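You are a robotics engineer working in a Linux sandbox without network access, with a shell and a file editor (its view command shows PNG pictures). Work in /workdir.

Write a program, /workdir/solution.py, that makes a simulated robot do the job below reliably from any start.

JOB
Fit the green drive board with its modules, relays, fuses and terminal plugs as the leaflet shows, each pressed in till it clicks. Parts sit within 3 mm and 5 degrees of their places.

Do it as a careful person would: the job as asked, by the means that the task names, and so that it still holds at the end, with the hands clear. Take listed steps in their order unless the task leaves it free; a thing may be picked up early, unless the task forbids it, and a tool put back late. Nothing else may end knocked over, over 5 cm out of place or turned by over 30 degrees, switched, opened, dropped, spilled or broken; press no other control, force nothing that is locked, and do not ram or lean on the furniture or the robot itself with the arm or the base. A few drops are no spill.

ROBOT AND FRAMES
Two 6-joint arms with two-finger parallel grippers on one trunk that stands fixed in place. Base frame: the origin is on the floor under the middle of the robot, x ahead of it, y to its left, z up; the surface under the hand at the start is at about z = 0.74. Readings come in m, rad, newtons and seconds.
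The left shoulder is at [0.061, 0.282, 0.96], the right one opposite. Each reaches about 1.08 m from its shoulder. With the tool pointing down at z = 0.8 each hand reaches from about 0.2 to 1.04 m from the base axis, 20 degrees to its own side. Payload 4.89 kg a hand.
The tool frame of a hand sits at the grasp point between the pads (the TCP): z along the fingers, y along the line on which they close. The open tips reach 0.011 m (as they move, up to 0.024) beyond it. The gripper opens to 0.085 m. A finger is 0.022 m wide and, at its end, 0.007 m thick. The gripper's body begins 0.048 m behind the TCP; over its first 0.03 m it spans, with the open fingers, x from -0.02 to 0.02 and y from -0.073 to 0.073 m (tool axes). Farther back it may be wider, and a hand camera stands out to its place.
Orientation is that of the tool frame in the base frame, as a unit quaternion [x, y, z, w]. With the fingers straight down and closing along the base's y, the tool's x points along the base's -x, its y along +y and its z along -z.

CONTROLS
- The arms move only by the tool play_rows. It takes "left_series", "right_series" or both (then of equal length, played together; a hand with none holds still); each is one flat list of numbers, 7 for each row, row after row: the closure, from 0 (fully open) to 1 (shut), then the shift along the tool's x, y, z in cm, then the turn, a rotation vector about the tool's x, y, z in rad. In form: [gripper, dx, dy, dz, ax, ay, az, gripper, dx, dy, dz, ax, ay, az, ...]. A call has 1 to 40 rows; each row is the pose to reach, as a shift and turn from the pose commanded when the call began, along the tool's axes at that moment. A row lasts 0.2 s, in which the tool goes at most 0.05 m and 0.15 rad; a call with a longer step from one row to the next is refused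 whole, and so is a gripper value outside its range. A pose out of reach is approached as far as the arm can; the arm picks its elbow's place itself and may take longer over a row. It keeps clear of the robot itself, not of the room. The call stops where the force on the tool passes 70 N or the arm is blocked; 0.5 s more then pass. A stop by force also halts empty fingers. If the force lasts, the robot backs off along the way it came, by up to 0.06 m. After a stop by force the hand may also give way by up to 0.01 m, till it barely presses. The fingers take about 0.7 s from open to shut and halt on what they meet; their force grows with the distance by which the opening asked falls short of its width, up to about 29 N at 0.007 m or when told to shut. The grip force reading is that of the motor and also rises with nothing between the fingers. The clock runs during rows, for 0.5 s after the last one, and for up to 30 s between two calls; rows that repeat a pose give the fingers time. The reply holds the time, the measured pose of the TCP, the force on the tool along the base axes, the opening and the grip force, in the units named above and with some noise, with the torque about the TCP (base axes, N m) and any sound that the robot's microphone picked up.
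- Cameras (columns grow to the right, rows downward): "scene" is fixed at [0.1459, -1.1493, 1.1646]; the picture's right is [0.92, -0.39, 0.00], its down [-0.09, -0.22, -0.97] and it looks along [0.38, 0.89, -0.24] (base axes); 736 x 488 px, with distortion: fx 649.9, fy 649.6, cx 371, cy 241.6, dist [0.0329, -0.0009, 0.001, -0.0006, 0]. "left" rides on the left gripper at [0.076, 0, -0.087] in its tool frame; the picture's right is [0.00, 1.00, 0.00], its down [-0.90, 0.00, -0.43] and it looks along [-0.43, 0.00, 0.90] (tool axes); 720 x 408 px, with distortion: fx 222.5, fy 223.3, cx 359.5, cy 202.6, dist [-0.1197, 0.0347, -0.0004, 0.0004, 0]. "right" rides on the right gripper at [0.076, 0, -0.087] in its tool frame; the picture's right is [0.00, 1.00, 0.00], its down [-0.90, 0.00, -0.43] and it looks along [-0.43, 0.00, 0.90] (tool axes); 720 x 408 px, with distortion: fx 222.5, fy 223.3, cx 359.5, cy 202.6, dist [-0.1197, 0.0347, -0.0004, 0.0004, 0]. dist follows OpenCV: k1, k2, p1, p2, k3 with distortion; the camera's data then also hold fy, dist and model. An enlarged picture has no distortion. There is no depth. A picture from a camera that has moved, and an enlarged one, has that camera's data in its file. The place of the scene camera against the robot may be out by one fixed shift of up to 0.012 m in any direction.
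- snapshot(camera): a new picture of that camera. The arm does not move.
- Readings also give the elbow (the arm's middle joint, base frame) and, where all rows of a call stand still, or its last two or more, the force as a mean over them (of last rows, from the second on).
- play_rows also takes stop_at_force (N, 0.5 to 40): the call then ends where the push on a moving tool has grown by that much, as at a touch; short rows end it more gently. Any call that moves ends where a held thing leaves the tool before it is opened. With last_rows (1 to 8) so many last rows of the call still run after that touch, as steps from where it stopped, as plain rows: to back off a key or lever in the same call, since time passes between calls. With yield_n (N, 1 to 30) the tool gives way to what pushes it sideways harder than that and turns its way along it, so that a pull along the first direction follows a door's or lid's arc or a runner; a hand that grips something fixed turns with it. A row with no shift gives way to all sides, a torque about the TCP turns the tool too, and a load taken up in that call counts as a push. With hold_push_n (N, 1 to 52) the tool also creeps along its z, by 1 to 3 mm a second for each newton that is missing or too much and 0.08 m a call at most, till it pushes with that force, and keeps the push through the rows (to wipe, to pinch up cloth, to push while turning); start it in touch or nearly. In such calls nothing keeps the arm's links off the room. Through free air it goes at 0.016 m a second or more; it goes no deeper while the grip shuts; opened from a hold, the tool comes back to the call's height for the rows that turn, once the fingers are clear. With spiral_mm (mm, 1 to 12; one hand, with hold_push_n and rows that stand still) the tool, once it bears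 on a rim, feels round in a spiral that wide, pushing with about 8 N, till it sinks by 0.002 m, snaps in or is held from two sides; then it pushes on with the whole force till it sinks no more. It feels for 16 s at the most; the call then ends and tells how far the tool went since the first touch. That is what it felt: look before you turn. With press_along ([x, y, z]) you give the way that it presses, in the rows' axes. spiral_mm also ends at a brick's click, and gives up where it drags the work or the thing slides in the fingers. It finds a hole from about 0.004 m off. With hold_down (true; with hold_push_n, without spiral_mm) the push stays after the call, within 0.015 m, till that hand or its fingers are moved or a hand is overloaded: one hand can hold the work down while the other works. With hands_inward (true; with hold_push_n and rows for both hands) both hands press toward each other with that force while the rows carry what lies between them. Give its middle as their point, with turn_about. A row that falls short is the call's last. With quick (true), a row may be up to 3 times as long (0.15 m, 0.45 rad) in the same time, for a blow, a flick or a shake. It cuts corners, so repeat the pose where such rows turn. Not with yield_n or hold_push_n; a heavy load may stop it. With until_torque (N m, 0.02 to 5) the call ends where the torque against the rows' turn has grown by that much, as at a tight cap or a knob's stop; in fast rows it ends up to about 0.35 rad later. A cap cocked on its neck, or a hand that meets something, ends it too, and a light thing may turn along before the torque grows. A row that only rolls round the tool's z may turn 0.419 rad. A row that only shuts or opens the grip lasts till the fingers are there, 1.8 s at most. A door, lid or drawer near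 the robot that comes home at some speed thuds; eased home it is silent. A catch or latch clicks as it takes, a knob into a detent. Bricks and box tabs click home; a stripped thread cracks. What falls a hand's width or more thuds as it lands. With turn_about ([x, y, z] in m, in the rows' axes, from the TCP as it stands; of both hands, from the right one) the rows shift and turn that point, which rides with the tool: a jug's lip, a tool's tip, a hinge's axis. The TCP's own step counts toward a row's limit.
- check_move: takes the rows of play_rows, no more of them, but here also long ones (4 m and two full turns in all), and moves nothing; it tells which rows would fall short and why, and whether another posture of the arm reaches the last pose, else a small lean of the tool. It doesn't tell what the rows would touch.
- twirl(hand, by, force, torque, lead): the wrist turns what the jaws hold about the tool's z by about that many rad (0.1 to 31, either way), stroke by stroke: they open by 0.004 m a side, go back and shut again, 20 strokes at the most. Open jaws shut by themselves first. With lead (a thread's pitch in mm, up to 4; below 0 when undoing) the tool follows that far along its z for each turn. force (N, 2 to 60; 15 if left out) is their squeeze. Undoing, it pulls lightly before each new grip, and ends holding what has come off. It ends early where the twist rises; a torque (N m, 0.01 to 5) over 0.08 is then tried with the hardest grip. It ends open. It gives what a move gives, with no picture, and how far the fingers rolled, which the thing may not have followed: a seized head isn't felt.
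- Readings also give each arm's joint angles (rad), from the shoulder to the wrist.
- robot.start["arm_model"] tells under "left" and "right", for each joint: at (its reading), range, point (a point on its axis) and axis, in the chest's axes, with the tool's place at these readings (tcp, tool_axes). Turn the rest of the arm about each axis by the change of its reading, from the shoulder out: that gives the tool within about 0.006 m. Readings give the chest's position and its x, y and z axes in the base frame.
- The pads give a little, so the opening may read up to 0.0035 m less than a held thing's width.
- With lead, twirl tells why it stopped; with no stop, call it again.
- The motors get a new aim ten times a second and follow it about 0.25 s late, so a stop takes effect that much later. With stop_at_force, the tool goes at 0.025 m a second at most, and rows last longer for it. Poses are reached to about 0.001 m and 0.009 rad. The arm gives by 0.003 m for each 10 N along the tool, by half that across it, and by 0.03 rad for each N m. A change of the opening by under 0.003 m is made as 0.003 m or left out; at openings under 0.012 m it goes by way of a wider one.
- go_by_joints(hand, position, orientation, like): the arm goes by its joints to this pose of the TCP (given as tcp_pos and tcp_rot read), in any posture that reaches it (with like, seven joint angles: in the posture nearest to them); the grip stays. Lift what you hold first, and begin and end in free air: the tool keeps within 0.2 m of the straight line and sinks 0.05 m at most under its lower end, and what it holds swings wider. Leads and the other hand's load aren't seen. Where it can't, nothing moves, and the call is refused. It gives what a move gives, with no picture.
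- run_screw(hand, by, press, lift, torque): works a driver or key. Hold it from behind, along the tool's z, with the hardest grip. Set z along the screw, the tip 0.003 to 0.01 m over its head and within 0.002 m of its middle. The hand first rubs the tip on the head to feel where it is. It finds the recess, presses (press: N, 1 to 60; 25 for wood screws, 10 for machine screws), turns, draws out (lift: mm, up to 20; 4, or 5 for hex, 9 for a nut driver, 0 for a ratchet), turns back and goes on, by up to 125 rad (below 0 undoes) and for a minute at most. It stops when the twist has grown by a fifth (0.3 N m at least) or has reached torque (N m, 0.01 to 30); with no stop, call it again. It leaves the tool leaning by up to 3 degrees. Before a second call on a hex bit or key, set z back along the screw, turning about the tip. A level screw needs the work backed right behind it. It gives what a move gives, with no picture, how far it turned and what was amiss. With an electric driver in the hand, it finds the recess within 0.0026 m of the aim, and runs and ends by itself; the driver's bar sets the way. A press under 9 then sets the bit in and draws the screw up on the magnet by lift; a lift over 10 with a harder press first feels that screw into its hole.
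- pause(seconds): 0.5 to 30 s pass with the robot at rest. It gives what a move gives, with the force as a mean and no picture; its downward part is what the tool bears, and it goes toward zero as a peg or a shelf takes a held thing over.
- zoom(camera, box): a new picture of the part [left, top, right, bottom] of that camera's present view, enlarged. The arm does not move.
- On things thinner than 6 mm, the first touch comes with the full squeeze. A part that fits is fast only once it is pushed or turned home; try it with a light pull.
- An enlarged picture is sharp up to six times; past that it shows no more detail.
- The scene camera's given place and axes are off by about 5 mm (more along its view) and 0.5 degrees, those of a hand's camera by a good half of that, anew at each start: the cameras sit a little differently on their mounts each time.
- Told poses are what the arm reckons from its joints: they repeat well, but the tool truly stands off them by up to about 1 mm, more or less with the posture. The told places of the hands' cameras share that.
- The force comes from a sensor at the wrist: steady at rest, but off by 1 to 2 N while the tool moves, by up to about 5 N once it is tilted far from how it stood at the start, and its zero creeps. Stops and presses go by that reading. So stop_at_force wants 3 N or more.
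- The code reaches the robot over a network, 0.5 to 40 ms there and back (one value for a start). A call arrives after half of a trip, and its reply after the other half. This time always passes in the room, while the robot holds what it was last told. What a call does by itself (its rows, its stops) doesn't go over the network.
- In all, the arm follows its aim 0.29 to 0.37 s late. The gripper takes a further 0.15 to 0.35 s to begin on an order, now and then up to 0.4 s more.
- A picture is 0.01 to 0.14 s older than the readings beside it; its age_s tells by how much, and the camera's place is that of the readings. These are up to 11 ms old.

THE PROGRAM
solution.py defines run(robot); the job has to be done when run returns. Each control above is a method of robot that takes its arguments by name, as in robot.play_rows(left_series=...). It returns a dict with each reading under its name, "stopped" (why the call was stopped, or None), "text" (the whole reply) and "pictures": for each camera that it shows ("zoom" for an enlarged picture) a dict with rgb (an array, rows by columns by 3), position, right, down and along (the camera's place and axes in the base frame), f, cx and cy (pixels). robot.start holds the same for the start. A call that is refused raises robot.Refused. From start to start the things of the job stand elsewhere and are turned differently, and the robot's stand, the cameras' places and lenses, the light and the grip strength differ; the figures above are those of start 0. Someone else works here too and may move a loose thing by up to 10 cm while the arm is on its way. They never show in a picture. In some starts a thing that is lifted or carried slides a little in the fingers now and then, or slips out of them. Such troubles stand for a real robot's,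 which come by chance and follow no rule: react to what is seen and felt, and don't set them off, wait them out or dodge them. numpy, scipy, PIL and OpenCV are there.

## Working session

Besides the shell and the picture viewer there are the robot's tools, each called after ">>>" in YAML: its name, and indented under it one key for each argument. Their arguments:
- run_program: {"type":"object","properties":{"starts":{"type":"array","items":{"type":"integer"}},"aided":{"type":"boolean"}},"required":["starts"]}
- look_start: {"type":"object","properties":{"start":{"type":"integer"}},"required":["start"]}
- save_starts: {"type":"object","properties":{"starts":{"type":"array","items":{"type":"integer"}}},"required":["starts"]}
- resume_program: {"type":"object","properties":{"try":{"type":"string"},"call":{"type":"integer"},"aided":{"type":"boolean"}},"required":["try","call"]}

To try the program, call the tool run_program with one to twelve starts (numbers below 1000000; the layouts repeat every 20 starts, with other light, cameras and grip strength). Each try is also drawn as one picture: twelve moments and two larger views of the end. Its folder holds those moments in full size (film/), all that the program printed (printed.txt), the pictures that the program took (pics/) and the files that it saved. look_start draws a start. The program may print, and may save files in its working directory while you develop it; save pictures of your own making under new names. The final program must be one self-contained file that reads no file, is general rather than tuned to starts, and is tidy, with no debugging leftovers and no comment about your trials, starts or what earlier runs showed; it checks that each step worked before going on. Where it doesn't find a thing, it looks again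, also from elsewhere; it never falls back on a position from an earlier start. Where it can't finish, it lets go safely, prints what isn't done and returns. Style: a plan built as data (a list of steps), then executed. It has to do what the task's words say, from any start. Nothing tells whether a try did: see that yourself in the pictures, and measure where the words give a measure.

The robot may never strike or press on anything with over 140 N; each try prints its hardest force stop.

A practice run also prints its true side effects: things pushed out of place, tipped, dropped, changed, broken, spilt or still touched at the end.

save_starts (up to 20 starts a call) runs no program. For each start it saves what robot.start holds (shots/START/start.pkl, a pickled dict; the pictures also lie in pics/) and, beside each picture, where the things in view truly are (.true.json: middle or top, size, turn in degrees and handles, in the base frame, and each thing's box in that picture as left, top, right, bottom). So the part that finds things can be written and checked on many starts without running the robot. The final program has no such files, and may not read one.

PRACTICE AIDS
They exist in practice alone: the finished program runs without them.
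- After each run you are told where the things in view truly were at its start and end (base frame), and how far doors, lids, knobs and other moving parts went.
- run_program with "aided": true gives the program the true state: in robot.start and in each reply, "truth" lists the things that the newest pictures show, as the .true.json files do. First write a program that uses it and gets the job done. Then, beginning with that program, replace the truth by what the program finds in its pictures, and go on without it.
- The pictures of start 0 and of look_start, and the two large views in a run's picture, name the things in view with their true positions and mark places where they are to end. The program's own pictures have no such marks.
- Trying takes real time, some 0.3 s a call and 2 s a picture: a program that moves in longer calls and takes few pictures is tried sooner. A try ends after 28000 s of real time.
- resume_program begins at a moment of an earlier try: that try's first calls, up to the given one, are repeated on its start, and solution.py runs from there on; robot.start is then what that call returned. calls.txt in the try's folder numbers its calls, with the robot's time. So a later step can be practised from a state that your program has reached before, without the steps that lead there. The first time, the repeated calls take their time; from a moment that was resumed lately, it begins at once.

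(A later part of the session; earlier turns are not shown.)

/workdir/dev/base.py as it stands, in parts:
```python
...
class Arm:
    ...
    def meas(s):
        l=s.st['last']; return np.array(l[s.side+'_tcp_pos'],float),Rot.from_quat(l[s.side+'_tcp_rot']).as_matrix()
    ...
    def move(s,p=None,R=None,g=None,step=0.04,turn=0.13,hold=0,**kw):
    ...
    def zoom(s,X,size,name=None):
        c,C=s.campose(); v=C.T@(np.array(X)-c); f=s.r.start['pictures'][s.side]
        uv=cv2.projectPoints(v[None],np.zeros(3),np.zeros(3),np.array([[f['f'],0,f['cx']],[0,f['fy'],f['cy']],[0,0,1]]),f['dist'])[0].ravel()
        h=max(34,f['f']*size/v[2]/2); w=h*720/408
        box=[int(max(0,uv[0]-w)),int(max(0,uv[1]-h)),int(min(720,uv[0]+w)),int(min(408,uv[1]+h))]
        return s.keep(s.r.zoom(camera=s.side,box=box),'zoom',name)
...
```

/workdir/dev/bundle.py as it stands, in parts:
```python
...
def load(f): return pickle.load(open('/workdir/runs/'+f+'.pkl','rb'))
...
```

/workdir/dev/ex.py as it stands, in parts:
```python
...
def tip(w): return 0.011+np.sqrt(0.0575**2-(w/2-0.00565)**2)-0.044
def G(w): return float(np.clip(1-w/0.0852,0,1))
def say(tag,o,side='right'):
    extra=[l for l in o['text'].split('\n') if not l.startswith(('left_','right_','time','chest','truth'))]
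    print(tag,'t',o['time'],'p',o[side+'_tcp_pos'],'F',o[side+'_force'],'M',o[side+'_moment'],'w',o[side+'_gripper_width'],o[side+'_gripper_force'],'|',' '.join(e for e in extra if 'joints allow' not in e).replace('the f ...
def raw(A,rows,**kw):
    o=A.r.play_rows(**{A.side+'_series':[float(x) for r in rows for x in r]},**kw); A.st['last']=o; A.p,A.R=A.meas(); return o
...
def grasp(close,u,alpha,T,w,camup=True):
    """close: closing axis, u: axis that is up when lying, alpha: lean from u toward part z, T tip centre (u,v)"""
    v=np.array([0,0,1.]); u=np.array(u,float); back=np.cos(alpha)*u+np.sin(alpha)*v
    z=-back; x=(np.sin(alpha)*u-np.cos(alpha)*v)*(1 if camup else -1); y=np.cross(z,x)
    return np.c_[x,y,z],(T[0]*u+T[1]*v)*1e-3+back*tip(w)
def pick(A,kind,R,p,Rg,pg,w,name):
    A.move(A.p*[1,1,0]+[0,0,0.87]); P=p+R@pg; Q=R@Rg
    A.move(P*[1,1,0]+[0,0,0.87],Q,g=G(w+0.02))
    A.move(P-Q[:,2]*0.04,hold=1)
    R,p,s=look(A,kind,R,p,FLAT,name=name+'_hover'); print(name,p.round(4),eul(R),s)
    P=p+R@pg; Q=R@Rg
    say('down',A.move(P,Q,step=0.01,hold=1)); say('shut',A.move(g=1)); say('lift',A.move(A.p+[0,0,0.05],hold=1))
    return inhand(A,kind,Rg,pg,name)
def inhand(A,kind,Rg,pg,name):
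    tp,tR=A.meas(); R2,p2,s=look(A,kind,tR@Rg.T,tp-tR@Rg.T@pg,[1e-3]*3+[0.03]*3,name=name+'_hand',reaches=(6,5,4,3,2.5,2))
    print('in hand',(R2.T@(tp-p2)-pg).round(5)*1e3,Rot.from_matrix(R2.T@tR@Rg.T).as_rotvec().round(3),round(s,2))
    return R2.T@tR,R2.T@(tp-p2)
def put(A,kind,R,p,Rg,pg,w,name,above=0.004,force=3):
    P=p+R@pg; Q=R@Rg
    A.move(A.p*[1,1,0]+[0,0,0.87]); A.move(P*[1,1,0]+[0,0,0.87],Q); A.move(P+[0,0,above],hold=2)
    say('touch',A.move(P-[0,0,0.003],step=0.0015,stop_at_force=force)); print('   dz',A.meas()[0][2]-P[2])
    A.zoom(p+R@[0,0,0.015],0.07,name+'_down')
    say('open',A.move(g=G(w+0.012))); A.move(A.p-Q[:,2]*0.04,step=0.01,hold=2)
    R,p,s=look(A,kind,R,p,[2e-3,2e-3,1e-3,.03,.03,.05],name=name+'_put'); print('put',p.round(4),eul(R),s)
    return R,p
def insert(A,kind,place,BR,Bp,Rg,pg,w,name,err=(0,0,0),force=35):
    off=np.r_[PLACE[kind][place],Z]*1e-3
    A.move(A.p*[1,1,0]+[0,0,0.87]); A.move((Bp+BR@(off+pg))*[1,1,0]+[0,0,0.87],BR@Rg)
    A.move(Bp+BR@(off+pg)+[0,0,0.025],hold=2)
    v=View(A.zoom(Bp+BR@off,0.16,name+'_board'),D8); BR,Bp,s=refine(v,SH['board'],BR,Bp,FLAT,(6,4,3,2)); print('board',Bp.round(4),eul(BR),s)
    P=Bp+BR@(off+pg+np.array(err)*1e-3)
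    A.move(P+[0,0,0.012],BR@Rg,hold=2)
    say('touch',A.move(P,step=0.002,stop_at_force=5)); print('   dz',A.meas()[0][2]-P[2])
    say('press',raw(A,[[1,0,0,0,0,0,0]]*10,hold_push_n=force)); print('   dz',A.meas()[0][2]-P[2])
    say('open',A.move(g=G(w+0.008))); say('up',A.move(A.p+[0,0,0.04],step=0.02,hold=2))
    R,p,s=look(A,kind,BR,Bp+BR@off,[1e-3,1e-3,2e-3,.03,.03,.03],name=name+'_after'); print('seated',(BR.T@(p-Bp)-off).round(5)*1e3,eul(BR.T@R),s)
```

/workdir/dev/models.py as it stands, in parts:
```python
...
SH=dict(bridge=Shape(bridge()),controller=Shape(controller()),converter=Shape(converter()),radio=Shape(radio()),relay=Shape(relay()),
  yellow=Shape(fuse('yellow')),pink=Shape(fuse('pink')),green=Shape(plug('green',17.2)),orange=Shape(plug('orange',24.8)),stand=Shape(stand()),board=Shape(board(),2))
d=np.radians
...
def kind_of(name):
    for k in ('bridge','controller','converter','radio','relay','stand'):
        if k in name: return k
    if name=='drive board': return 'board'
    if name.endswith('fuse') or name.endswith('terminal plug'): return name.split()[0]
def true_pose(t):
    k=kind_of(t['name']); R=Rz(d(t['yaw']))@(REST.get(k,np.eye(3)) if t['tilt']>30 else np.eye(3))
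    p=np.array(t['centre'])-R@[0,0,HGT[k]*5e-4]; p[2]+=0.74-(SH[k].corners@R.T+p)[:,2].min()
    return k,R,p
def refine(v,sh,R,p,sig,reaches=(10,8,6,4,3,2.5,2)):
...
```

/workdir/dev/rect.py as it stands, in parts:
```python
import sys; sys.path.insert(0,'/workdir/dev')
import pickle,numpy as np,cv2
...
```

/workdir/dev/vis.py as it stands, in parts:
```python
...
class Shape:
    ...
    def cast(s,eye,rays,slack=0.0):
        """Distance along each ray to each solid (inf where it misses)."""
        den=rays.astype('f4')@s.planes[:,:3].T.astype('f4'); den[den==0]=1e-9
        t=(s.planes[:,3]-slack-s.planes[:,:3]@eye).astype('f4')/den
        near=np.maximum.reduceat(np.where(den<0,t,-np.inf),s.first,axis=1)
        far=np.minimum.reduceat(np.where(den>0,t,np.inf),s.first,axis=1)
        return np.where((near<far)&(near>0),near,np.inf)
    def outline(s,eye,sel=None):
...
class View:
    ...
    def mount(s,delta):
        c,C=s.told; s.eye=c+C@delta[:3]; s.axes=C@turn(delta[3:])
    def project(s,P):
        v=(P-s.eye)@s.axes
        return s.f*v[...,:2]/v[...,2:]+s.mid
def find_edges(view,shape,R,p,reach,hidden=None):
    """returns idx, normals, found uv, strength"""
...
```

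View /tmp/a.png

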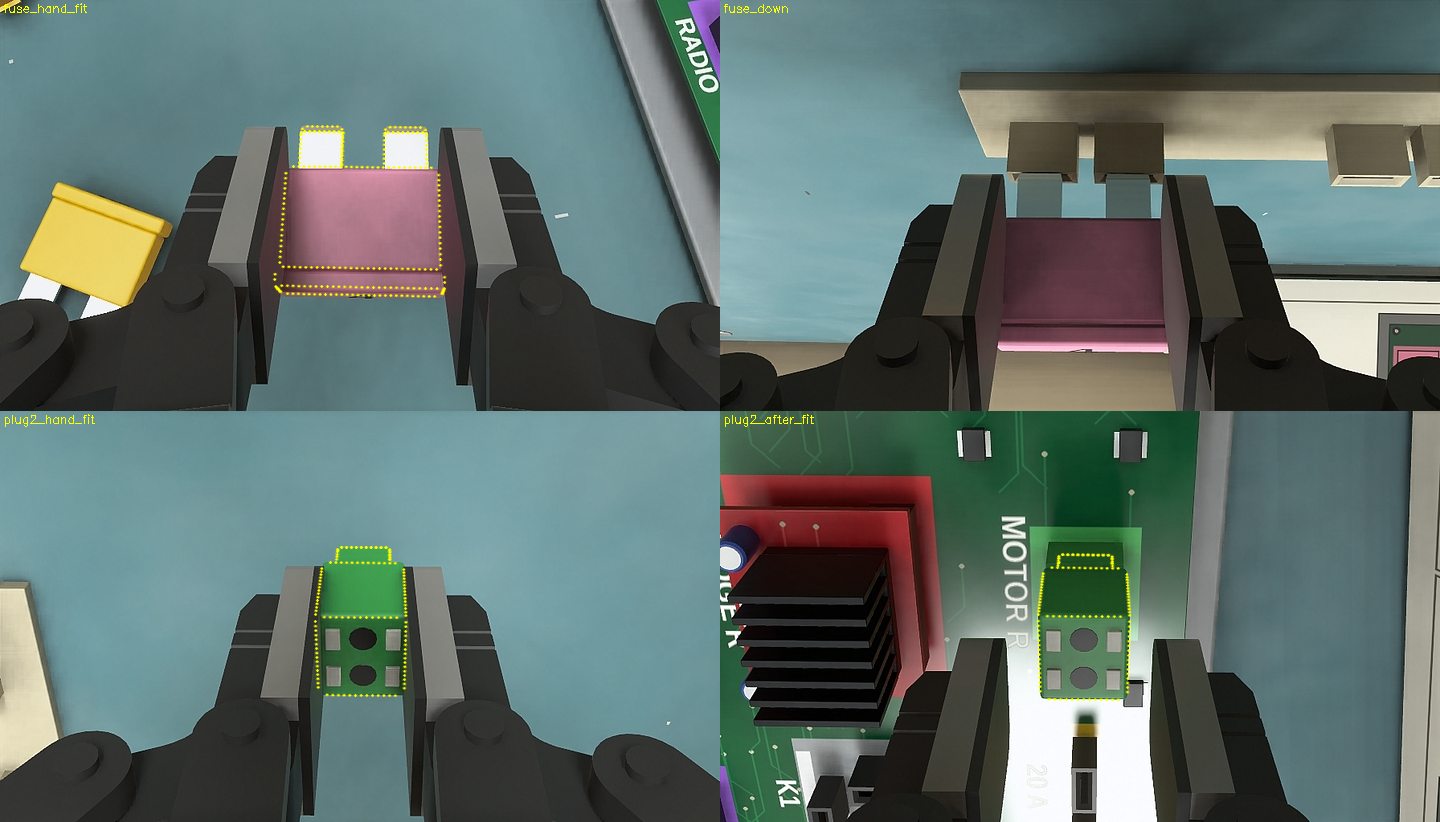

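```bash
cd /workdir; python3 - <<'E'
s=open('/workdir/dev/ex.py').read()
s=s.replace("""    say('open',A.move(g=G(w+0.008))); say('up',A.move(A.p+[0,0,0.04],step=0.02,hold=2))
""","""    if kind=='relay':
        say('pause',A.r.pause(seconds=1)); say('still',raw(A,[[1,0,0,0,0,0,0]]*3))
        say('open',raw(A,[[G(w+0.008),0,0,0,0,0,0]]))
        for k in range(4): say('up5',raw(A,[[G(w+0.008),0,0,-0.5,0,0,0]]*2))
        A.g=G(w+0.008)
    else:
        say('up2',raw(A,[[1,0,0,-0.2,0,0,0]]*2))
        say('open',A.move(g=G(w+0.008)))
    say('up',A.move(A.p+[0,0,0.04],step=0.02,hold=2))
""")
s=s.replace("    return R2.T@tR,R2.T@(tp-p2)","    return Rg,pg")
s=s.replace("    A.zoom(p+R@[0,0,0.015],0.07,name+'_down')","    if force>3: say('press',raw(A,[[1,0,0,0,0,0,0]]*8,hold_push_n=10,press_along=list(map(float,Q.T@[0,0,-1])))); print('   dz',A.meas()[0][2]-P[2])\n    A.zoom(p+R@[0,0,0.015],0.07,name+'_down')")
open('/workdir/dev/ex.py','w').write(s)
E
cat > solution.py <<'E'
import sys; sys.path.insert(0,'/workdir/dev')
from ex import *
def run(robot):
    st={'last':robot.start}
    S=pickle.load(open('/workdir/shots/8/start.pkl','rb'))
    robot.start['pictures']['right']=S['pictures']['right']
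    A=Arm(robot,'right',st)
    BR,Bp=Rz(d(-98)),np.array([0.66,-0.005,0.74])
    top=lambda z,w,yaw=0:(Rz(yaw)@DOWN,np.array([0,0,z*1e-3+tip(w)]))
    # fuse
    k,R,p=true_pose(dict(name='pink fuse',centre=[0.496,-0.054,0.744],yaw=-20,tilt=88)); w=0.028
    Rg,pg=grasp(0,[0,1,0],d(50),(5.4,11),w)
    Rg,pg=pick(A,k,R,p,Rg,pg,w,'fuse')
    R,p=put(A,k,Rz(d(90)),np.array([0.66,-0.245,0.7445]),Rg,pg,w,'fuse',above=0.013,force=4)
    Rg,pg=top(14,0.0078,d(0)); 
    Rg,pg=pick(A,k,R,p,Rg,pg,0.0078,'fuse2')
    insert(A,k,0,BR,Bp,Rg,pg,0.0078,'fuse2',err=(0,1.2,0))
    # relay
    k,R,p=true_pose(dict(name='grey relay',centre=[0.418,0.055,0.753],yaw=-78,tilt=90)); w=0.026
    Rg,pg=grasp(0,[1,0,0],d(50),(-1,15),w)
    Rg,pg=pick(A,k,R,p,Rg,pg,w,'relay')
    R,p=put(A,k,Rz(d(180)),np.array([0.55,-0.3,0.74]),Rg,pg,w,'relay')
    Rg,pg=top(19,w,d(180)); 
    Rg,pg=pick(A,k,R,p,Rg,pg,w,'relay2')
    insert(A,k,0,BR,Bp,Rg,pg,w,'relay2',err=(1.0,0,0))
    # radio
    k,R,p=true_pose(dict(name='radio module',centre=[0.516,0.076,0.749],yaw=48,tilt=107)); w=0.028
    Rg,pg=grasp(0,[1,0,0],d(45),(0,9.5),w)
    Rg,pg=pick(A,k,R,p,Rg,pg,w,'radio')
    R,p=put(A,k,Rz(d(180)),np.array([0.55,-0.3,0.74]),Rg,pg,w,'radio')
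    Rg,pg=top(4,0.024,d(90))
    Rg,pg=pick(A,k,R,p,Rg,pg,0.024,'radio2')
    insert(A,k,0,BR,Bp,Rg,pg,0.024,'radio2')
    A.move(A.p+[0,0,0.06])
E
python3 - <<'E'
import sys; sys.path.insert(0,'/workdir/dev')
from ex import *
k,R,p=true_pose(dict(name='radio module',centre=[0.516,0.076,0.749],yaw=48,tilt=107)); print(R.T@[0,0,1])
Rg,pg=grasp(0,[1,0,0],d(45),(0,9.5),0.028); print(R@Rg, p+R@pg, ik(-1,p+R@pg,R@Rg))
k,R,p=true_pose(dict(name='grey relay',centre=[0.418,0.055,0.753],yaw=-78,tilt=90)); print(R.T@[0,0,1])
Rg,pg=grasp(0,[1,0,0],d(50),(-1,15),0.026); print(R@Rg, p+R@pg, ik(-1,p+R@pg,R@Rg))
for R in (Rz(d(180)),Rz(d(-98))):
  for y in (180,90): print(ik(-1,np.array([0.6,-0.1,0.79]),R@Rz(d(y))@DOWN))
E
```

```text
[ 9.56304756e-01  1.17113556e-16 -2.92371705e-01]
[[-3.14137791e-01 -7.43144825e-01 -5.90807258e-01]
 [-3.48885363e-01  6.69130606e-01 -6.56157935e-01]
 [ 8.82947593e-01 -1.17113556e-16 -4.69471563e-01]] [0.52435564 0.08527988 0.76267202] None
[1.00000000e+00 0.00000000e+00 2.22044605e-16]
[[ 0.13364306 -0.9781476   0.1592696 ]
 [-0.62874116 -0.20791169 -0.74930453]
 [ 0.76604444  0.         -0.64278761]] [0.41458885 0.07104822 0.7661451 ] [ 0.95073293  0.9192994   1.28900734  1.53069274  2.17126735 -0.61216342]
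[0.32063492 0.59623831 1.76895103 2.36518934 1.57079633 0.32063492]
[0.32063492 0.59623831 1.76895103 2.36518934 1.57079633 1.89143125]
[ 0.32063492  0.59623831  1.76895103  2.36518934  1.57079633 -1.11053507]
[0.32063492 0.59623831 1.76895103 2.36518934 1.57079633 0.46026126]
```

```bash
cd /workdir; python3 - <<'E'
s=open('solution.py').read()
s=s.replace("""    Rg,pg=grasp(0,[1,0,0],d(45),(0,9.5),w)
""","""    Rg,pg=grasp(0,[1,0,0],d(-17),(-7,9),w,False)
    Rg,pg=pick(A,k,R,p,Rg,pg,w,'radio0')
    R,p=put(A,k,Rz(d(-48))@R,np.array([0.45,-0.3,p[2]]),Rg,pg,w,'radio0')
    Rg,pg=grasp(0,[1,0,0],d(45),(0,9.5),w)
""").replace("""put(A,k,Rz(d(180)),np.array([0.55,-0.3,0.74]),Rg,pg,w,'radio')
    Rg,pg=top(4,0.024,d(90))""","""put(A,k,Rz(d(180)),np.array([0.55,-0.3,0.74]),Rg,pg,w,'radio')
    Rg,pg=top(4,0.024,d(90))""")
open('solution.py','w').write(s)
E
```

```text
(no output)
```

>>> resume_program:
  try: "007_start8"
  call: 61
  aided: true

```text
start 8: the program crashed; ended at 199 s after 88 calls; force stops 0; side effects: db radio is still touched; picture: runs/011_start8/film.png
truly, at the start (base frame, m): drive board middle [0.66, -0.005, 0.754], turned -98.0 degrees; bridge module middle [0.424, 0.278, 0.753], turned -54.0 degrees; bridge module middle [0.509, -0.19, 0.753], turned -39.0 degrees; controller module middle [0.617, 0.226, 0.749], turned -90.0 degrees; converter module middle [0.588, -0.292, 0.75], turned -14.0 degrees; radio module middle [0.516, 0.076, 0.749], turned 48.0 degrees; grey relay middle [0.55, 0.164, 0.753], turned -86.0 degrees; grey relay middle [0.418, 0.055, 0.753], turned -78.0 degrees; yellow fuse middle [0.432, -0.035, 0.744], turned 141.0 degrees; pink fuse middle [0.496, -0.054, 0.744], turned -20.0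 degrees; green terminal plug middle [0.649, 0.168, 0.747], turned 15.0 degrees; green terminal plug middle [0.443, -0.173, 0.747], turned 70.0 degrees; orange terminal plug middle [0.47, 0.176, 0.747], turned 21.0 degrees; fuse stand middle [0.66, -0.215, 0.747], turned -90.0 degrees; black post sleeve middle [0.65, 0.365, 0.759], turned -90.0 degrees; brass thumb nut middle [0.565, 0.36, 0.747], turned -90.0 degrees
truly, at the end (base frame, m): drive board middle [0.66, -0.005, 0.754], turned -98.0 degrees; bridge module middle [0.424, 0.278, 0.753], turned -54.0 degrees; bridge module middle [0.664, 0.011, 0.773], turned -98.0 degrees; controller module middle [0.617, 0.226, 0.749], turned -90.0 degrees; converter module middle [0.615, 0.006, 0.769], turned -98.0 degrees; radio module middle [0.516, 0.076, 0.85], turned 46.0 degrees; grey relay middle [0.55, 0.164, 0.753], turned -86.0 degrees; grey relay middle [0.657, -0.042, 0.776], turned -98.0 degrees; yellow fuse middle [0.432, -0.035, 0.744], turned 141.0 degrees; pink fuse middle [0.559, -0.08, 0.746], turned -98.0 degrees; green terminal plug middle [0.649, 0.168, 0.747], turned 15.0 degrees; green terminal plug middle [0.443, -0.173, 0.747], turned 70.0 degrees; orange terminal plug middle [0.47, 0.176, 0.747], turned 21.0 degrees; brass thumb nut middle [0.565, 0.36, 0.747], turned -90.0 degrees; green axle collar middle [0.495, 0.38, 0.749], turned -90.0 degrees; blue bearing bridge middle [0.495, 0.595, 0.755], turned -90.0 degrees
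 [-98.   0.   0.] 0.2810812739358849
touch t 170.5 p [0.6569, -0.0427, 0.8143] F [0.7, 0.4, 1.0] M [0.04, 0.02, 0.03] w 0.026 42.7 | stopped in row 4 (right hand): touch
   dz 0.012771749766349982
press t 173.2 p [0.6569, -0.0426, 0.8094] F [-10.3, -2.7, 34.6] M [0.11, 0.2, 0.02] w 0.026 42.8 | heard: snap
   dz 0.007871749766349967
pause t 174.7 p [0.6569, -0.0426, 0.8094] F [-9.9, -2.8, 34.2] M [0.16, 0.23, 0.0] w 0.026 42.9 | 
still t 175.9 p [0.6569, -0.0426, 0.8094] F [-9.8, -2.7, 34.6] M [0.12, 0.21, 0.03] w 0.026 42.5 | 
open t 178.0 p [0.6569, -0.0427, 0.8095] F [0.1, 0.0, 0.7] M [0.01, 0.01, 0.01] w 0.0336 0.0 | 
up5 t 179.0 p [0.6571, -0.0436, 0.798] F [-0.4, 0.3, 1.3] M [-0.03, -0.06, 0.01] w 0.0336 0.1 | 
up5 t 180.0 p [0.6569, -0.0435, 0.8034] F [-0.5, -0.5, 0.0] M [0.08, -0.09, -0.01] w 0.0336 0.1 | 
up5 t 181.1 p [0.6568, -0.0437, 0.8085] F [0.7, 0.0, 0.4] M [0.01, 0.09, -0.01] w 0.0336 0.2 | 
up5 t 182.1 p [0.6568, -0.0436, 0.8133] F [0.1, -0.3, 0.3] M [0.05, -0.01, -0.01] w 0.0336 0.0 | 
up t 183.7 p [0.6569, -0.0437, 0.8528] F [-0.2, 0.2, 0.4] M [-0.03, -0.04, 0.0] w 0.0336 0.0 | 
seated [-0.03 -0.18  0.66] [-0.1  0.  -0.3] 0.7158921968394438
radio0 [0.5037 0.063  0.7542] [  48.1  -73.  -180. ] 0.352728041061166
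down t 194.9 p [0.508, 0.0673, 0.7687] F [0.3, -0.2, 1.6] M [0.03, 0.03, 0.0] w 0.0476 0.0 | 
shut t 196.3 p [0.508, 0.0673, 0.769] F [0.5, -0.4, 3.4] M [0.02, 0.04, 0.0] w 0.028 42.9 | 
lift t 197.5 p [0.5083, 0.0676, 0.8183] F [-0.3, -0.7, 0.0] M [0.11, -0.05, -0.01] w 0.028 42.6 | 
in hand [ 0.71 -0.39  0.24] [ 0.004 -0.002 -0.017] 0.26
Traceback (most recent call last):
  File "solution.py", line 30, in run
    R,p=put(A,k,Rz(d(-48))@R,np.array([0.45,-0.3,p[2]]),Rg,pg,w,'radio0')
        ~~~^^^^^^^^^^^^^^^^^^^^^^^^^^^^^^^^^^^^^^^^^^^^^^^^^^^^^^^^^^^^^^
  File "/workdir/dev/ex.py", line 37, in put
    A.move(A.p*[1,1,0]+[0,0,0.87]); A.move(P*[1,1,0]+[0,0,0.87],Q); A.move(P+[0,0,above],hold=2)
                                    ~~~~~~^^^^^^^^^^^^^^^^^^^^^^^^
  File "/workdir/dev/base.py", line 14, in move
    q0=ik(s.sign,s.p,s.R); q1=ik(s.sign,p,R); assert ok(q1),q1
                                                     ~~^^^^
AssertionError: [-0.03422666  0.02536608  2.31535301  2.34071909  1.57079633  3.10736599]
```

```bash
cd /workdir/runs/011_start8; cut -c1-200 printed.txt | grep -v '^down\|^lift' | sed 's/ M \[[^]]*\]//'
```

```text
fuse [ 0.5015 -0.0384  0.743 ] [-19.7  -0.   88. ] 0.40971465912964145
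shut t 82.0 p [0.4921, -0.0656, 0.7653] F [-0.3, 0.6, 1.4] w 0.028 43.1 | 
in hand [ 0.16 -0.21 -0.96] [-0.043  0.001 -0.012] 0.45
touch t 93.2 p [0.6398, -0.2452, 0.7737] F [-0.5, -1.6, 4.6] w 0.028 42.7 | 
   dz -0.00010117473504311914
press t 95.4 p [0.6395, -0.2453, 0.7734] F [0.8, -1.1, 10.1] w 0.028 43.0 | 
   dz -0.0004011747350431971
open t 97.1 p [0.6393, -0.2453, 0.7735] F [0.4, -1.8, 1.5] w 0.0396 0.0 | 
off [-0.0001  0.0001 -0.0035] 0.008313119654128365 ["right joints allow a turn about the tool's z of: [2.967, -3.142]"]
put [ 0.6614 -0.2452  0.7451] [90.8 -0.1 -3.1] 0.30891335728077707
fuse2 [ 0.6606 -0.2453  0.7451] [90.  -0.1 -3.1] 0.24952951094814765
shut t 107.8 p [0.6586, -0.2452, 0.7835] F [-0.3, -0.5, 1.1] w 0.0088 42.4 | 
in hand [-0.72  0.04  0.29] [-0.011 -0.011  0.014] 0.38
board [ 0.6597 -0.005   0.74  ] [-98.   0.   0.] 0.38049748154521185
touch t 120.6 p [0.604, -0.0828, 0.8065] F [0.3, -0.6, 1.8] w 0.0088 42.3 | stopped in row 5 (right hand): touch
   dz 0.009526663921642475
press t 123.3 p [0.6043, -0.0828, 0.8064] F [-5.5, -3.1, 34.8] w 0.0088 43.0 | 
   dz 0.009426663921642486
up2 t 124.3 p [0.6043, -0.0828, 0.8064] F [-4.2, -2.5, 30.5] w 0.0088 42.2 | 
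open t 126.0 p [0.6043, -0.0828, 0.8064] F [0.4, 0.1, 1.2] w 0.0156 0.0 | 
off [-0.0004 -0.0001 -0.0129] 0.0044713107762178374 ["right joints allow a turn about the tool's z of: [0.873, -5.061]"]
up t 127.6 p [0.6039, -0.0829, 0.8335] F [-0.5, -0.2, 0.0] w 0.0156 0.1 | 
seated [-0.12 -1.12 -0.07] [0.  0.4 0.4] 0.15020125521874633
solution.py:21: UserWarning: Gimbal lock detected. Setting third angle to zero since it is not possible to uniquely determine all angles.
  Rg,pg=pick(A,k,R,p,Rg,pg,w,'relay')
relay [0.4215 0.0371 0.7517] [-77.5 -90.    0. ] 0.34584613792823693
shut t 140.5 p [0.4147, 0.0701, 0.7665] F [-1.6, -2.7, 2.3] w 0.026 42.8 | 
in hand [-0.71 -0.51  0.11] [ 0.023 -0.005 -0.034] 0.35
touch t 150.3 p [0.5352, -0.3003, 0.7726] F [0.0, -1.3, 4.1] w 0.026 43.0 | 
   dz -0.00080674904479483
open t 151.6 p [0.5354, -0.3001, 0.7715] F [-0.2, -1.5, 1.5] w 0.0376 0.1 | 
put [ 0.5499 -0.3004  0.7403] [179.6   0.3   0. ] 0.583947965603989
relay2 [ 0.5487 -0.3002  0.7403] [179.9   0.3   0. ] 0.633485707537942
shut t 161.2 p [0.5487, -0.3008, 0.7846] F [0.3, -0.5, 1.5] w 0.0264 42.2 | 
in hand [ 0.75 -0.65  0.84] [ 0.036 -0.     0.006] 0.12
board [ 0.6597 -0.0053  0.74  ] [-98.   0.   0.] 0.2810812739358849
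touch t 170.5 p [0.6569, -0.0427, 0.8143] F [0.7, 0.4, 1.0] w 0.026 42.7 | stopped in row 4 (right hand): touch
   dz 0.012771749766349982
press t 173.2 p [0.6569, -0.0426, 0.8094] F [-10.3, -2.7, 34.6] w 0.026 42.8 | heard: snap
   dz 0.007871749766349967
pause t 174.7 p [0.6569, -0.0426, 0.8094] F [-9.9, -2.8, 34.2] w 0.026 42.9 | 
still t 175.9 p [0.6569, -0.0426, 0.8094] F [-9.8, -2.7, 34.6] w 0.026 42.5 | 
open t 178.0 p [0.6569, -0.0427, 0.8095] F [0.1, 0.0, 0.7] w 0.0336 0.0 | 
up5 t 179.0 p [0.6571, -0.0436, 0.798] F [-0.4, 0.3, 1.3] w 0.0336 0.1 | 
up5 t 180.0 p [0.6569, -0.0435, 0.8034] F [-0.5, -0.5, 0.0] w 0.0336 0.1 | 
up5 t 181.1 p [0.6568, -0.0437, 0.8085] F [0.7, 0.0, 0.4] w 0.0336 0.2 | 
up5 t 182.1 p [0.6568, -0.0436, 0.8133] F [0.1, -0.3, 0.3] w 0.0336 0.0 | 
up t 183.7 p [0.6569, -0.0437, 0.8528] F [-0.2, 0.2, 0.4] w 0.0336 0.0 | 
seated [-0.03 -0.18  0.66] [-0.1  0.  -0.3] 0.7158921968394438
radio0 [0.5037 0.063  0.7542] [  48.1  -73.  -180. ] 0.352728041061166
shut t 196.3 p [0.508, 0.0673, 0.769] F [0.5, -0.4, 3.4] w 0.028 42.9 | 
in hand [ 0.71 -0.39  0.24] [ 0.004 -0.002 -0.017] 0.26
Traceback (most recent call last):
  File "solution.py", line 30, in run
    R,p=put(A,k,Rz(d(-48))@R,np.array([0.45,-0.3,p[2]]),Rg,pg,w,'radio0')
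        ~~~^^^^^^^^^^^^^^^^^^^^^^^^^^^^^^^^^^^^^^^^^^^^^^^^^^^^^^^^^^^^^^
  File "/workdir/dev/ex.py", line 37, in put
    A.move(A.p*[1,1,0]+[0,0,0.87]); A.move(P*[1,1,0]+[0,0,0.87],Q); A.move(P+[0,0,above],hold=2)
                                    ~~~~~~^^^^^^^^^^^^^^^^^^^^^^^^
  File "/workdir/dev/base.py", line 14, in move
    q0=ik(s.sign,s.p,s.R); q1=ik(s.sign,p,R); assert ok(q1),q1
                                                     ~~^^^^
AssertionError: [-0.03422666  0.02536608  2.31535301  2.34071909  1.57079633  3.10736599]
```

```bash
cd /workdir/dev; cat > cal_board.py <<'E'
from models import *
import pickle,glob,os
def load(f): return pickle.load(open(f,'rb'))
def calib(pics,R,p,zsig=1e-5):
    sh=SH['board']; vs=[View(q) for q in pics]; delta=np.zeros(6); dv=np.zeros((len(vs),6)); tot=np.zeros(6)
    ends=[]
    for v in vs:
        R1,p1,s=refine(v,sh,R,p,[5e-3,5e-3,3e-3,.01,.01,.03],(12,10,8,6,4,3,2,1.5))
        i,n,uv,wt,off=find_edges(v,sh,R1,p1,1.5); ends.append((sh.outline(R1.T@(v.eye-p1),i),n,uv,wt/(1+(off/0.5)**2),s))
    from scipy.optimize import least_squares
    def res(x):
        out=[]
        for k,(v,(P,n,uv,w,_)) in enumerate(zip(vs,ends)):
            v.mount(x[:6]+x[10+6*k:16+6*k]); out.append(np.sqrt(w)*((v.project(P@(Rz(x[9])@R).T+p+x[6:9])-uv)*n).sum(1)/0.7)
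        return np.r_[np.concatenate(out),x[:6]/([3e-3]*3+[5e-3]*3),x[8]/zsig,x[10:]/np.tile([2e-4]*3+[3e-4]*3,len(vs))]
    r=least_squares(res,np.zeros(10+6*len(vs)),x_scale=1e-3)
    return r.x,[round(e[4],2) for e in ends]
if __name__=='__main__':
  out={}
  for dn in sorted(glob.glob('/workdir/runs/006_*')):
    S=load(dn+'/start.pkl')
    for side in ('left','right'):
        pics=[load(f) for f in sorted(glob.glob(f'{dn}/board_{side}_*.pkl'))]
        if len(pics)<3: print(dn,side,len(pics)); continue
        T=[[t for t in q['truth'] if t['name']=='drive board'][0] for q in pics]
        moved=np.ptp([t['centre'] for t in T],axis=0).max()
        if moved>0.002: print(dn,side,'moved',[(t['centre'],t['yaw']) for t in T]); continue
        _,R,p=true_pose(T[0])
        x,s=calib(pics,R,p); x2,_=calib(pics,R,p,2e-3)
        out[dn,side]=x[:6]
        print(dn[-7:],side[0],len(pics),(x[:6]*1e3).round(1),'board',(x[6:8]*1e3).round(1),'dz',(x2[8]*1e3).round(1),'view',abs(x[10:].reshape(-1,6)[:,:3]).max().round(5)*1e3,min(s))
  pickle.dump(out,open('deltas.pkl','wb'))
E
python3 cal_board.py
```

```text
_start1 l 4 [ 1.8 -1.7  3.1 -4.5 -1.3  9.2] board [0.4 0.1] dz -0.3 view 0.31 0.31
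_start1 r 4 [ -0.5  -0.4  -1.8  -1.3   6.3 -15.7] board [-0.4 -0.2] dz -0.7 view 1.0 0.07
start10 l 4 [ 0.7  1.9 -1.9 -2.3 -5.1 -1.5] board [0.4 0.6] dz 3.6 view 1.07 0.18
start10 r 4 [ 0.1  0.1 -0.5 -3.8  3.4  5.7] board [ 0.  -0.3] dz 1.5 view 0.57 0.32
start13 l 4 [  5.5   2.8   0.1  12.7 -21.5  19.2] board [ 0.5 -0. ] dz 2.0 view 1.85 0.15
start13 r 4 [ -8.1  -1.2   2.3  -8.3  43.1 -43.9] board [0.6 0.9] dz 0.4 view 3.85 0.09
start14 l 4 [-0.1  0.  -0.  -2.4 -4.7 -1.5] board [0.4 0.4] dz 0.1 view 0.17 0.31
start14 r 4 [-4.3 -1.   3.8 -3.7 13.9 -2.4] board [0.2 0.4] dz 3.4 view 1.6900000000000002 0.19
start16 l 4 [  0.1  -3.1  -1.5 -16.2  -5.6  11.8] board [-0.3 -0.3] dz 0.1 view 2.0799999999999996 0.05
start16 r 4 [ 2.6 -1.1 -0.6 -6.4 -2.9  2.8] board [0.6 1. ] dz 0.5 view 0.42000000000000004 0.41
start18 l 4 [  1.5   0.4  -3.   -5.1  -2.7 -10.6] board [ 0.1 -0.4] dz -0.4 view 3.16 0.13
start18 r 4 [-0.6 -1.2 -3.1 -4.9 -4.3  6.5] board [0.3 0. ] dz 1.0 view 0.29 0.34
_start2 l 4 [ 1.3 -1.7 -2.4 -1.3 -5.3  2.2] board [-0.4  0.1] dz -4.5 view 1.39 0.24
_start2 r 4 [ 2.   0.4  0.4 -1.6 -4.6 -9.4] board [ 0.5 -0.6] dz 2.7 view 2.89 0.13
_start3 l 4 [ 1.   0.8  0.9 -3.1  3.1 -7.7] board [0.1 0. ] dz 0.4 view 1.38 0.23
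_start3 r 4 [ -0.3   0.   -2.4   8.    6.8 -13. ] board [-1.  -0.4] dz 0.4 view 1.5399999999999998 0.15
_start4 l 4 [ -4.5  -3.5  -3.  -16.3  20.8 -30.4] board [-0.9  0.2] dz -0.3 view 2.2399999999999998 0.11
_start4 r 4 [ 0.3 -2.   3.7 -4.9 -4.2 -0.8] board [0.4 0.1] dz 1.5 view 0.44 0.3
_start5 l 4 [ -5.1  -4.9   2.4 -14.7  21.5  -6.9] board [-0.4 -0.5] dz -1.9 view 2.14 0.16
_start5 r 4 [ 0.9  1.2 -2.4  4.2 -2.5  8.2] board [ 0.3 -0.4] dz 0.4 view 2.3600000000000003 0.11
_start6 l 4 [-1.1  0.9 -1.6 -3.2 -5.8 25.2] board [ 0.2 -0.9] dz 1.0 view 0.91 0.15
_start6 r 4 [ 1.1  0.7 -0.9  0.1 -5.1 27.1] board [ 0.5 -0.5] dz 1.3 view 0.63 0.11
_start9 l 4 [  0.7  -0.2   1.2  -8.2   7.  -24.7] board [0.6 0. ] dz 5.6 view 2.32 0.15
_start9 r 4 [-5.3  1.9 -0.3  3.7 23.7 -9.3] board [-0.2  0.6] dz 0.8 view 3.0100000000000002 0.08
```

```bash
cd /workdir/dev; cat >> models.py <<'E'
def best_shift(v,sh,R,p,k=24,step=1):
    i,P,rim,out=sh.outline(R.T@(v.eye-p)); W=P@R.T+p; uv=v.project(W); t=v.project(W+sh.along[i]@R.T*1e-4)-uv
    a=np.round(np.arctan2(t[:,0],-t[:,1])/np.pi*8).astype(int)%8
    if not hasattr(v,'E'):
        gx=cv2.Sobel(v.soft,-1,1,0)/4; gy=cv2.Sobel(v.soft,-1,0,1)/4
        v.E=np.stack([cv2.GaussianBlur(np.minimum(np.linalg.norm(gx*np.cos(b)+gy*np.sin(b),axis=-1),1.5).astype('f4'),(0,0),1.5) for b in np.arange(8)*np.pi/8])
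    h,w=v.E.shape[1:]; dd=np.arange(-k,k+1,step); m=(uv[:,0]>k)&(uv[:,0]<w-k-1)&(uv[:,1]>k)&(uv[:,1]<h-k-1)
    idx=(a*h+np.round(uv[:,1]).astype(int))*w+np.round(uv[:,0]).astype(int); off=(dd[:,None]*w+dd[None]).ravel()
    s=v.E.ravel()[idx[m][:,None]+off].mean(0); j=s.argmax(); z=((p-v.eye)@v.axes)[2]
    return p+v.axes@[dd[j%len(dd)],dd[j//len(dd)],0]*z/v.f,s[j]
def labels(v,sh,R,p,step=2):
    uv=v.project(sh.corners@R.T+p); h,w=v.rgb.shape[:2]
    lo=np.clip(uv.min(0),0,[w-1,h-1]).astype(int); hi=np.clip(uv.max(0),0,[w-1,h-1]).astype(int)
    U,V=np.meshgrid(np.arange(lo[0],hi[0],step),np.arange(lo[1],hi[1],step))
    rays=np.c_[(U.ravel()-v.mid[0])/v.f,(V.ravel()-v.mid[1])/v.f,np.ones(U.size)]@v.axes.T@R
    t=sh.cast(R.T@(v.eye-p),rays); lab=np.where(np.isfinite(t.min(1)),t.argmin(1),-1).reshape(U.shape)
    return U,V,lab
E
sed -i 's/R1,p1,s=refine(v,sh,R,p,\[5e-3,5e-3,3e-3,.01,.01,.03\],(12,10,8,6,4,3,2,1.5))/R1,p1,s=refine(v,sh,R,best_shift(v,sh,R,p,20)[0],[5e-3,5e-3,3e-3,.01,.01,.03],(6,5,5,4,4,3,3,2,1.5))/' cal_board.py; python3 cal_board.py
```

```text
_start1 l 4 [ 1.7 -1.6  3.1 -4.3 -0.6  8.6] board [0.4 0.1] dz -0.2 view 0.31 0.32
_start1 r 4 [ 4.5 -0.4 -1.9 -1.7 -2.   2.4] board [-0.2  0.6] dz -0.4 view 0.12999999999999998 0.36
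start10 l 4 [ 0.4  1.9 -1.6 -2.9 -8.3  2.3] board [-0.5 -0.3] dz 0.4 view 0.25 0.42
start10 r 4 [ 0.2  0.2 -0.5 -3.7  3.3  5.8] board [ 0.  -0.3] dz 1.5 view 0.55 0.32
start13 l 4 [ 0.8 -2.3  3.6  0.4  9.1 -9.4] board [ 0.  -0.9] dz 0.7 view 0.43 0.18
start13 r 4 [ -3.2   3.1   0.5  -7.1   7.5 -11.5] board [-0.5  0.9] dz -2.8 view 2.27 0.08
start14 l 4 [-0.1 -0.  -0.  -2.8 -4.5 -1.6] board [0.5 0.4] dz 0.0 view 0.16 0.31
start14 r 4 [ -2.5   1.3   1.2   4.1   4.3 -12. ] board [-0.3  0.9] dz 0.9 view 1.82 0.18
start16 l 4 [-4.5  2.2 -2.1 -6.9 -5.8  8.5] board [0.6 0.9] dz -1.0 view 0.32 0.26
start16 r 4 [ 2.6 -1.1 -0.6 -6.1 -3.   2.8] board [0.6 1. ] dz 0.5 view 0.41 0.42
start18 l 4 [ 1.6  1.8 -3.8 -7.6 -2.   7.3] board [ 0.5 -0.1] dz -1.2 view 1.71 0.16
start18 r 4 [-0.5 -1.1 -3.1 -4.6 -5.3  7.7] board [0.3 0. ] dz 0.8 view 0.22 0.27
_start2 l 4 [ 1.2 -2.5 -2.8 -4.2 -3.6 -1.2] board [0.1 0.2] dz 0.6 view 0.31 0.44
_start2 r 4 [ 2.1  5.3  1.4  5.6 -2.4 -6. ] board [-0.4  0. ] dz 2.6 view 1.4 0.14
_start3 l 4 [ 2.1  0.4  1.4 -5.2 -4.9  7.6] board [ 0.  -0.5] dz -0.4 view 0.22 0.54
_start3 r 4 [ 2.  -2.2 -1.4  0.   1.2  8.5] board [0.1 0.8] dz -0.4 view 0.4 0.31
_start4 l 4 [-4.1  0.3 -4.6 -2.9  3.2  2.8] board [ 0.4 -0.1] dz -0.1 view 0.27 0.23
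_start4 r 4 [-0.2 -2.1  3.7 -5.3 -2.3 -2.3] board [0.4 0. ] dz 1.5 view 0.43 0.3
_start5 l 4 [-2.  -1.1  1.6 10.3  6.   5. ] board [0.1 0.1] dz -0.0 view 0.51 0.13
_start5 r 4 [ 3.3 -1.9 -4.6 -1.4 -4.2 12.2] board [-0.2 -0.5] dz -3.9 view 2.3600000000000003 0.11
_start6 l 4 [-1.9  3.3 -0.4 -4.1  3.   6. ] board [0.4 0.8] dz -0.1 view 0.13999999999999999 0.37
_start6 r 4 [ 2.1 -2.   0.2 -9.5  4.2  4.1] board [ 0.3 -0.1] dz -0.0 view 0.25999999999999995 0.33
_start9 l 4 [ 1.7  0.6  2.  -4.7 -0.3 -5.4] board [-0.3 -0.1] dz -0.4 view 0.3 0.28
_start9 r 4 [-3.7  2.2 -5.8 -5.7 -0.6  5.8] board [-0.8  0.4] dz -0.4 view 0.32 0.29
```

```bash
cd /workdir; python3 - <<'E'
import cv2,numpy as np
ims=[cv2.imread(f'runs/006_start{s}/fing_{a}_{g}.png') for s,a,g in ((1,'right',0.5),(1,'right',0),(6,'left',0.5),(14,'left',0.5))]
ims=[(255*(i/255.)**0.6).astype('u1')[:405] for i in ims]
cv2.imwrite('/tmp/a.png',np.vstack([np.hstack(ims[:2]),np.hstack(ims[2:])]))
E
```

```text
(no output)
```

View /tmp/a.png

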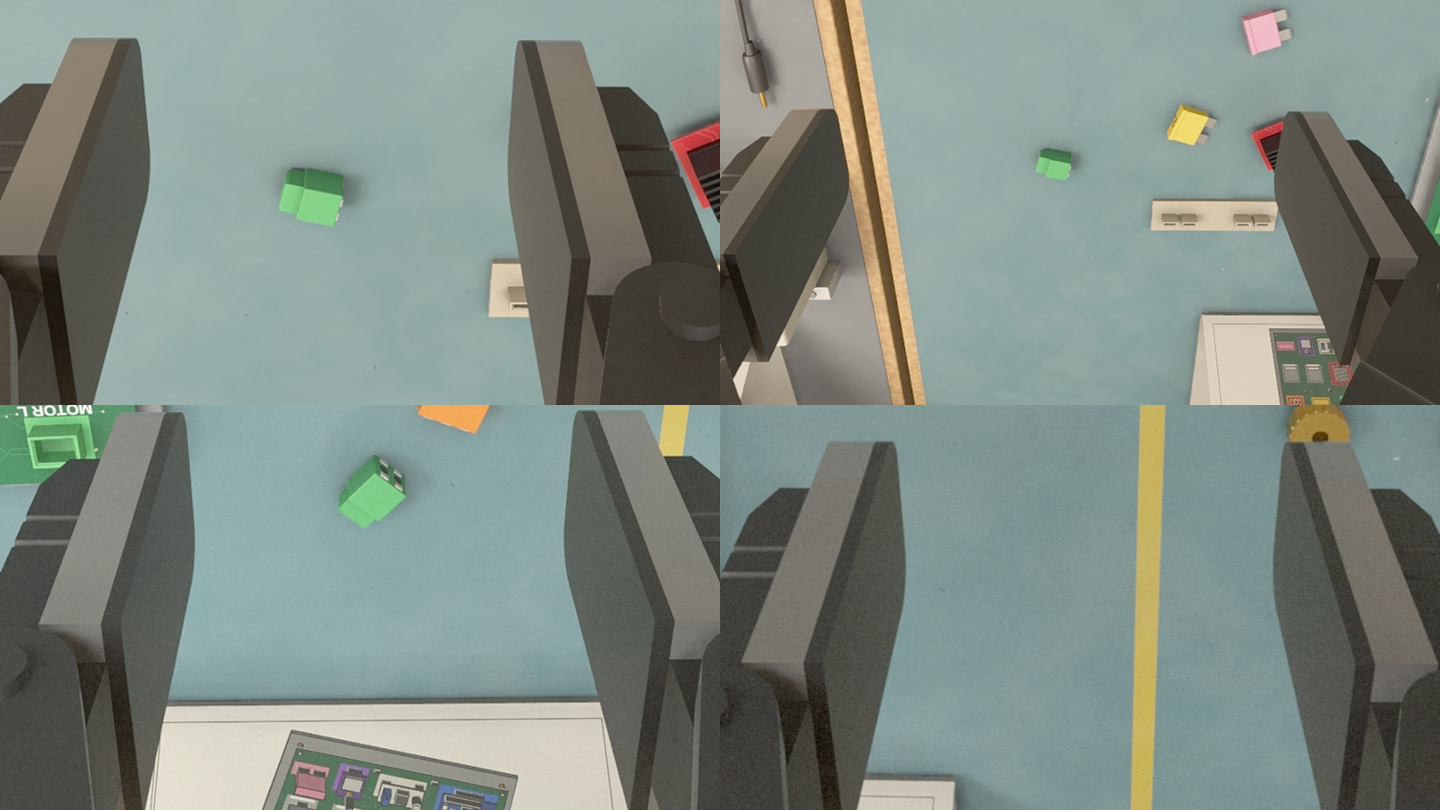

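```bash
cd /workdir/dev; cat > colstat.py <<'E'
from models import *
import pickle,glob,collections
def load(f): return pickle.load(open(f,'rb'))
DL=load('deltas.pkl')
data=collections.defaultdict(list); ims=[]; tab=[]
for dn in sorted(glob.glob('/workdir/runs/006_*')):
    S=load(dn+'/start.pkl'); things=[t for t in S['truth'] if any(k in t['name'] for k in ('module','relay','w fuse','k fuse','plug'))]
    ref={}
    for side in ('left','right'):
        a=load(f'{dn}/survey_{side}_1.pkl')['rgb'][:,250:470].reshape(-1,3).astype(float); ref[side]=np.median(a,0)
    loc=collections.defaultdict(list)
    for f in sorted(glob.glob(dn+'/part_*.pkl')):
        q=load(f); t0=things[int(f.split('part_')[1][:2])]
        c=[t for t in q['truth'] if t['name']==t0['name'] and np.hypot(*(np.array(t['centre'])-t0['centre'])[:2])<0.003]
        if not c or not kind_of(t0['name']): print('moved',f[14:]); continue
        k,R,p=true_pose(c[0]); v=View(q,DL[dn,q['side']]); sh=SH[k]
        p=best_shift(v,sh,R,p,30)[0]; R,p,s=refine(v,sh,R,p,[2e-3,2e-3,2e-3,.01,.01,.03],(5,4,3,2.5,2))
        med=np.median(q['rgb'][::4,::4].reshape(-1,3),0); loc[q['side']].append(med)
        U,V,lab=labels(v,sh,R,p,3); er=cv2.erode((lab+1).astype('u1'),np.ones((3,3)))==cv2.dilate((lab+1).astype('u1'),np.ones((3,3)))
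        img=cv2.GaussianBlur(q['rgb'],(0,0),1.2)
        for j,c in enumerate(sh.colours):
            m=(lab==j)&er
            if m.any(): data[c].append(img[V[m],U[m]]/med)
        m=(lab==-1)&er; data['table'].append(img[V[m],U[m]]/med)
    for side in ref: 
        l=np.array(loc[side]); print(dn[-7:],side[0],ref[side],(ref[side]/ref[side][1]).round(2),'close G',l[:,1].min(),l[:,1].max(),'r/g',(l[:,0]/l[:,1]).min().round(2),(l[:,0]/l[:,1]).max().round(2),'b/g',(l[:,2]/l[:,1]).min().round(2),(l[:,2]/l[:,1]).max().round(2))
pickle.dump(dict(data),open('colours.pkl','wb'))
E
python3 colstat.py; python3 -c "import matplotlib; print(matplotlib.__version__)"
```

```text
_start1 l [ 86. 105.  98.] [0.82 1.   0.93] close G 89.0 118.0 r/g 0.81 0.85 b/g 0.9 0.95
_start1 r [118. 145. 139.] [0.81 1.   0.96] close G 100.0 125.0 r/g 0.79 0.83 b/g 0.92 0.95
start10 l [ 83. 109. 105.] [0.76 1.   0.96] close G 84.0 103.0 r/g 0.74 0.77 b/g 0.95 1.0
start10 r [ 99. 135. 138.] [0.73 1.   1.02] close G 103.0 117.0 r/g 0.73 0.74 b/g 1.02 1.03
start13 l [ 94. 122. 124.] [0.77 1.   1.02] close G 94.0 108.0 r/g 0.75 0.78 b/g 1.0 1.04
start13 r [111. 141. 146.] [0.79 1.   1.04] close G 97.0 123.0 r/g 0.78 0.8 b/g 1.01 1.03
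start14 l [ 82. 107. 103.] [0.77 1.   0.96] close G 93.0 100.0 r/g 0.74 0.78 b/g 0.94 0.97
start14 r [115. 148. 144.] [0.78 1.   0.97] close G 112.0 142.0 r/g 0.77 0.79 b/g 0.97 0.98
start16 l [ 98. 128. 126.] [0.77 1.   0.98] close G 98.0 120.0 r/g 0.75 0.77 b/g 0.96 1.02
start16 r [ 99. 130. 130.] [0.76 1.   1.  ] close G 111.0 136.0 r/g 0.76 0.8 b/g 0.98 1.01
start18 l [69. 94. 92.] [0.73 1.   0.98] close G 86.0 97.0 r/g 0.73 0.74 b/g 0.96 1.0
start18 r [119. 147. 140.] [0.81 1.   0.95] close G 119.0 131.0 r/g 0.79 0.82 b/g 0.93 0.95
_start2 l [104. 139. 136.] [0.75 1.   0.98] close G 99.0 128.0 r/g 0.71 0.76 b/g 0.95 0.98
_start2 r [121. 162. 162.] [0.75 1.   1.  ] close G 123.0 136.0 r/g 0.73 0.77 b/g 0.98 1.01
_start3 l [ 76. 101. 101.] [0.75 1.   1.  ] close G 83.0 99.0 r/g 0.75 0.76 b/g 0.99 1.02
_start3 r [ 94. 121. 122.] [0.78 1.   1.01] close G 93.0 120.0 r/g 0.77 0.79 b/g 1.0 1.02
_start4 l [ 82. 109. 107.] [0.75 1.   0.98] close G 99.0 105.0 r/g 0.76 0.78 b/g 0.97 1.01
_start4 r [ 97. 129. 128.] [0.75 1.   0.99] close G 102.0 131.0 r/g 0.73 0.76 b/g 0.98 1.01
_start5 l [ 81. 105. 106.] [0.77 1.   1.01] close G 84.0 107.0 r/g 0.74 0.77 b/g 0.98 1.03
_start5 r [ 88. 123. 132.] [0.72 1.   1.07] close G 91.0 119.0 r/g 0.71 0.73 b/g 1.05 1.07
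_start6 l [ 76. 100.  97.] [0.76 1.   0.97] close G 96.0 115.0 r/g 0.74 0.77 b/g 0.97 1.0
_start6 r [ 89. 113. 110.] [0.79 1.   0.97] close G 86.0 102.0 r/g 0.77 0.8 b/g 0.96 0.97
_start9 l [ 80. 107. 104.] [0.75 1.   0.97] close G 82.0 98.0 r/g 0.72 0.76 b/g 0.94 0.98
_start9 r [ 98. 129. 125.] [0.76 1.   0.97] close G 98.0 118.0 r/g 0.76 0.78 b/g 0.96 0.97Traceback (most recent call last):
  File "<string>", line 1, in <module>
    import matplotlib; print(matplotlib.__version__)
    ^^^^^^^^^^^^^^^^^
ModuleNotFoundError: No module named 'matplotlib'
```

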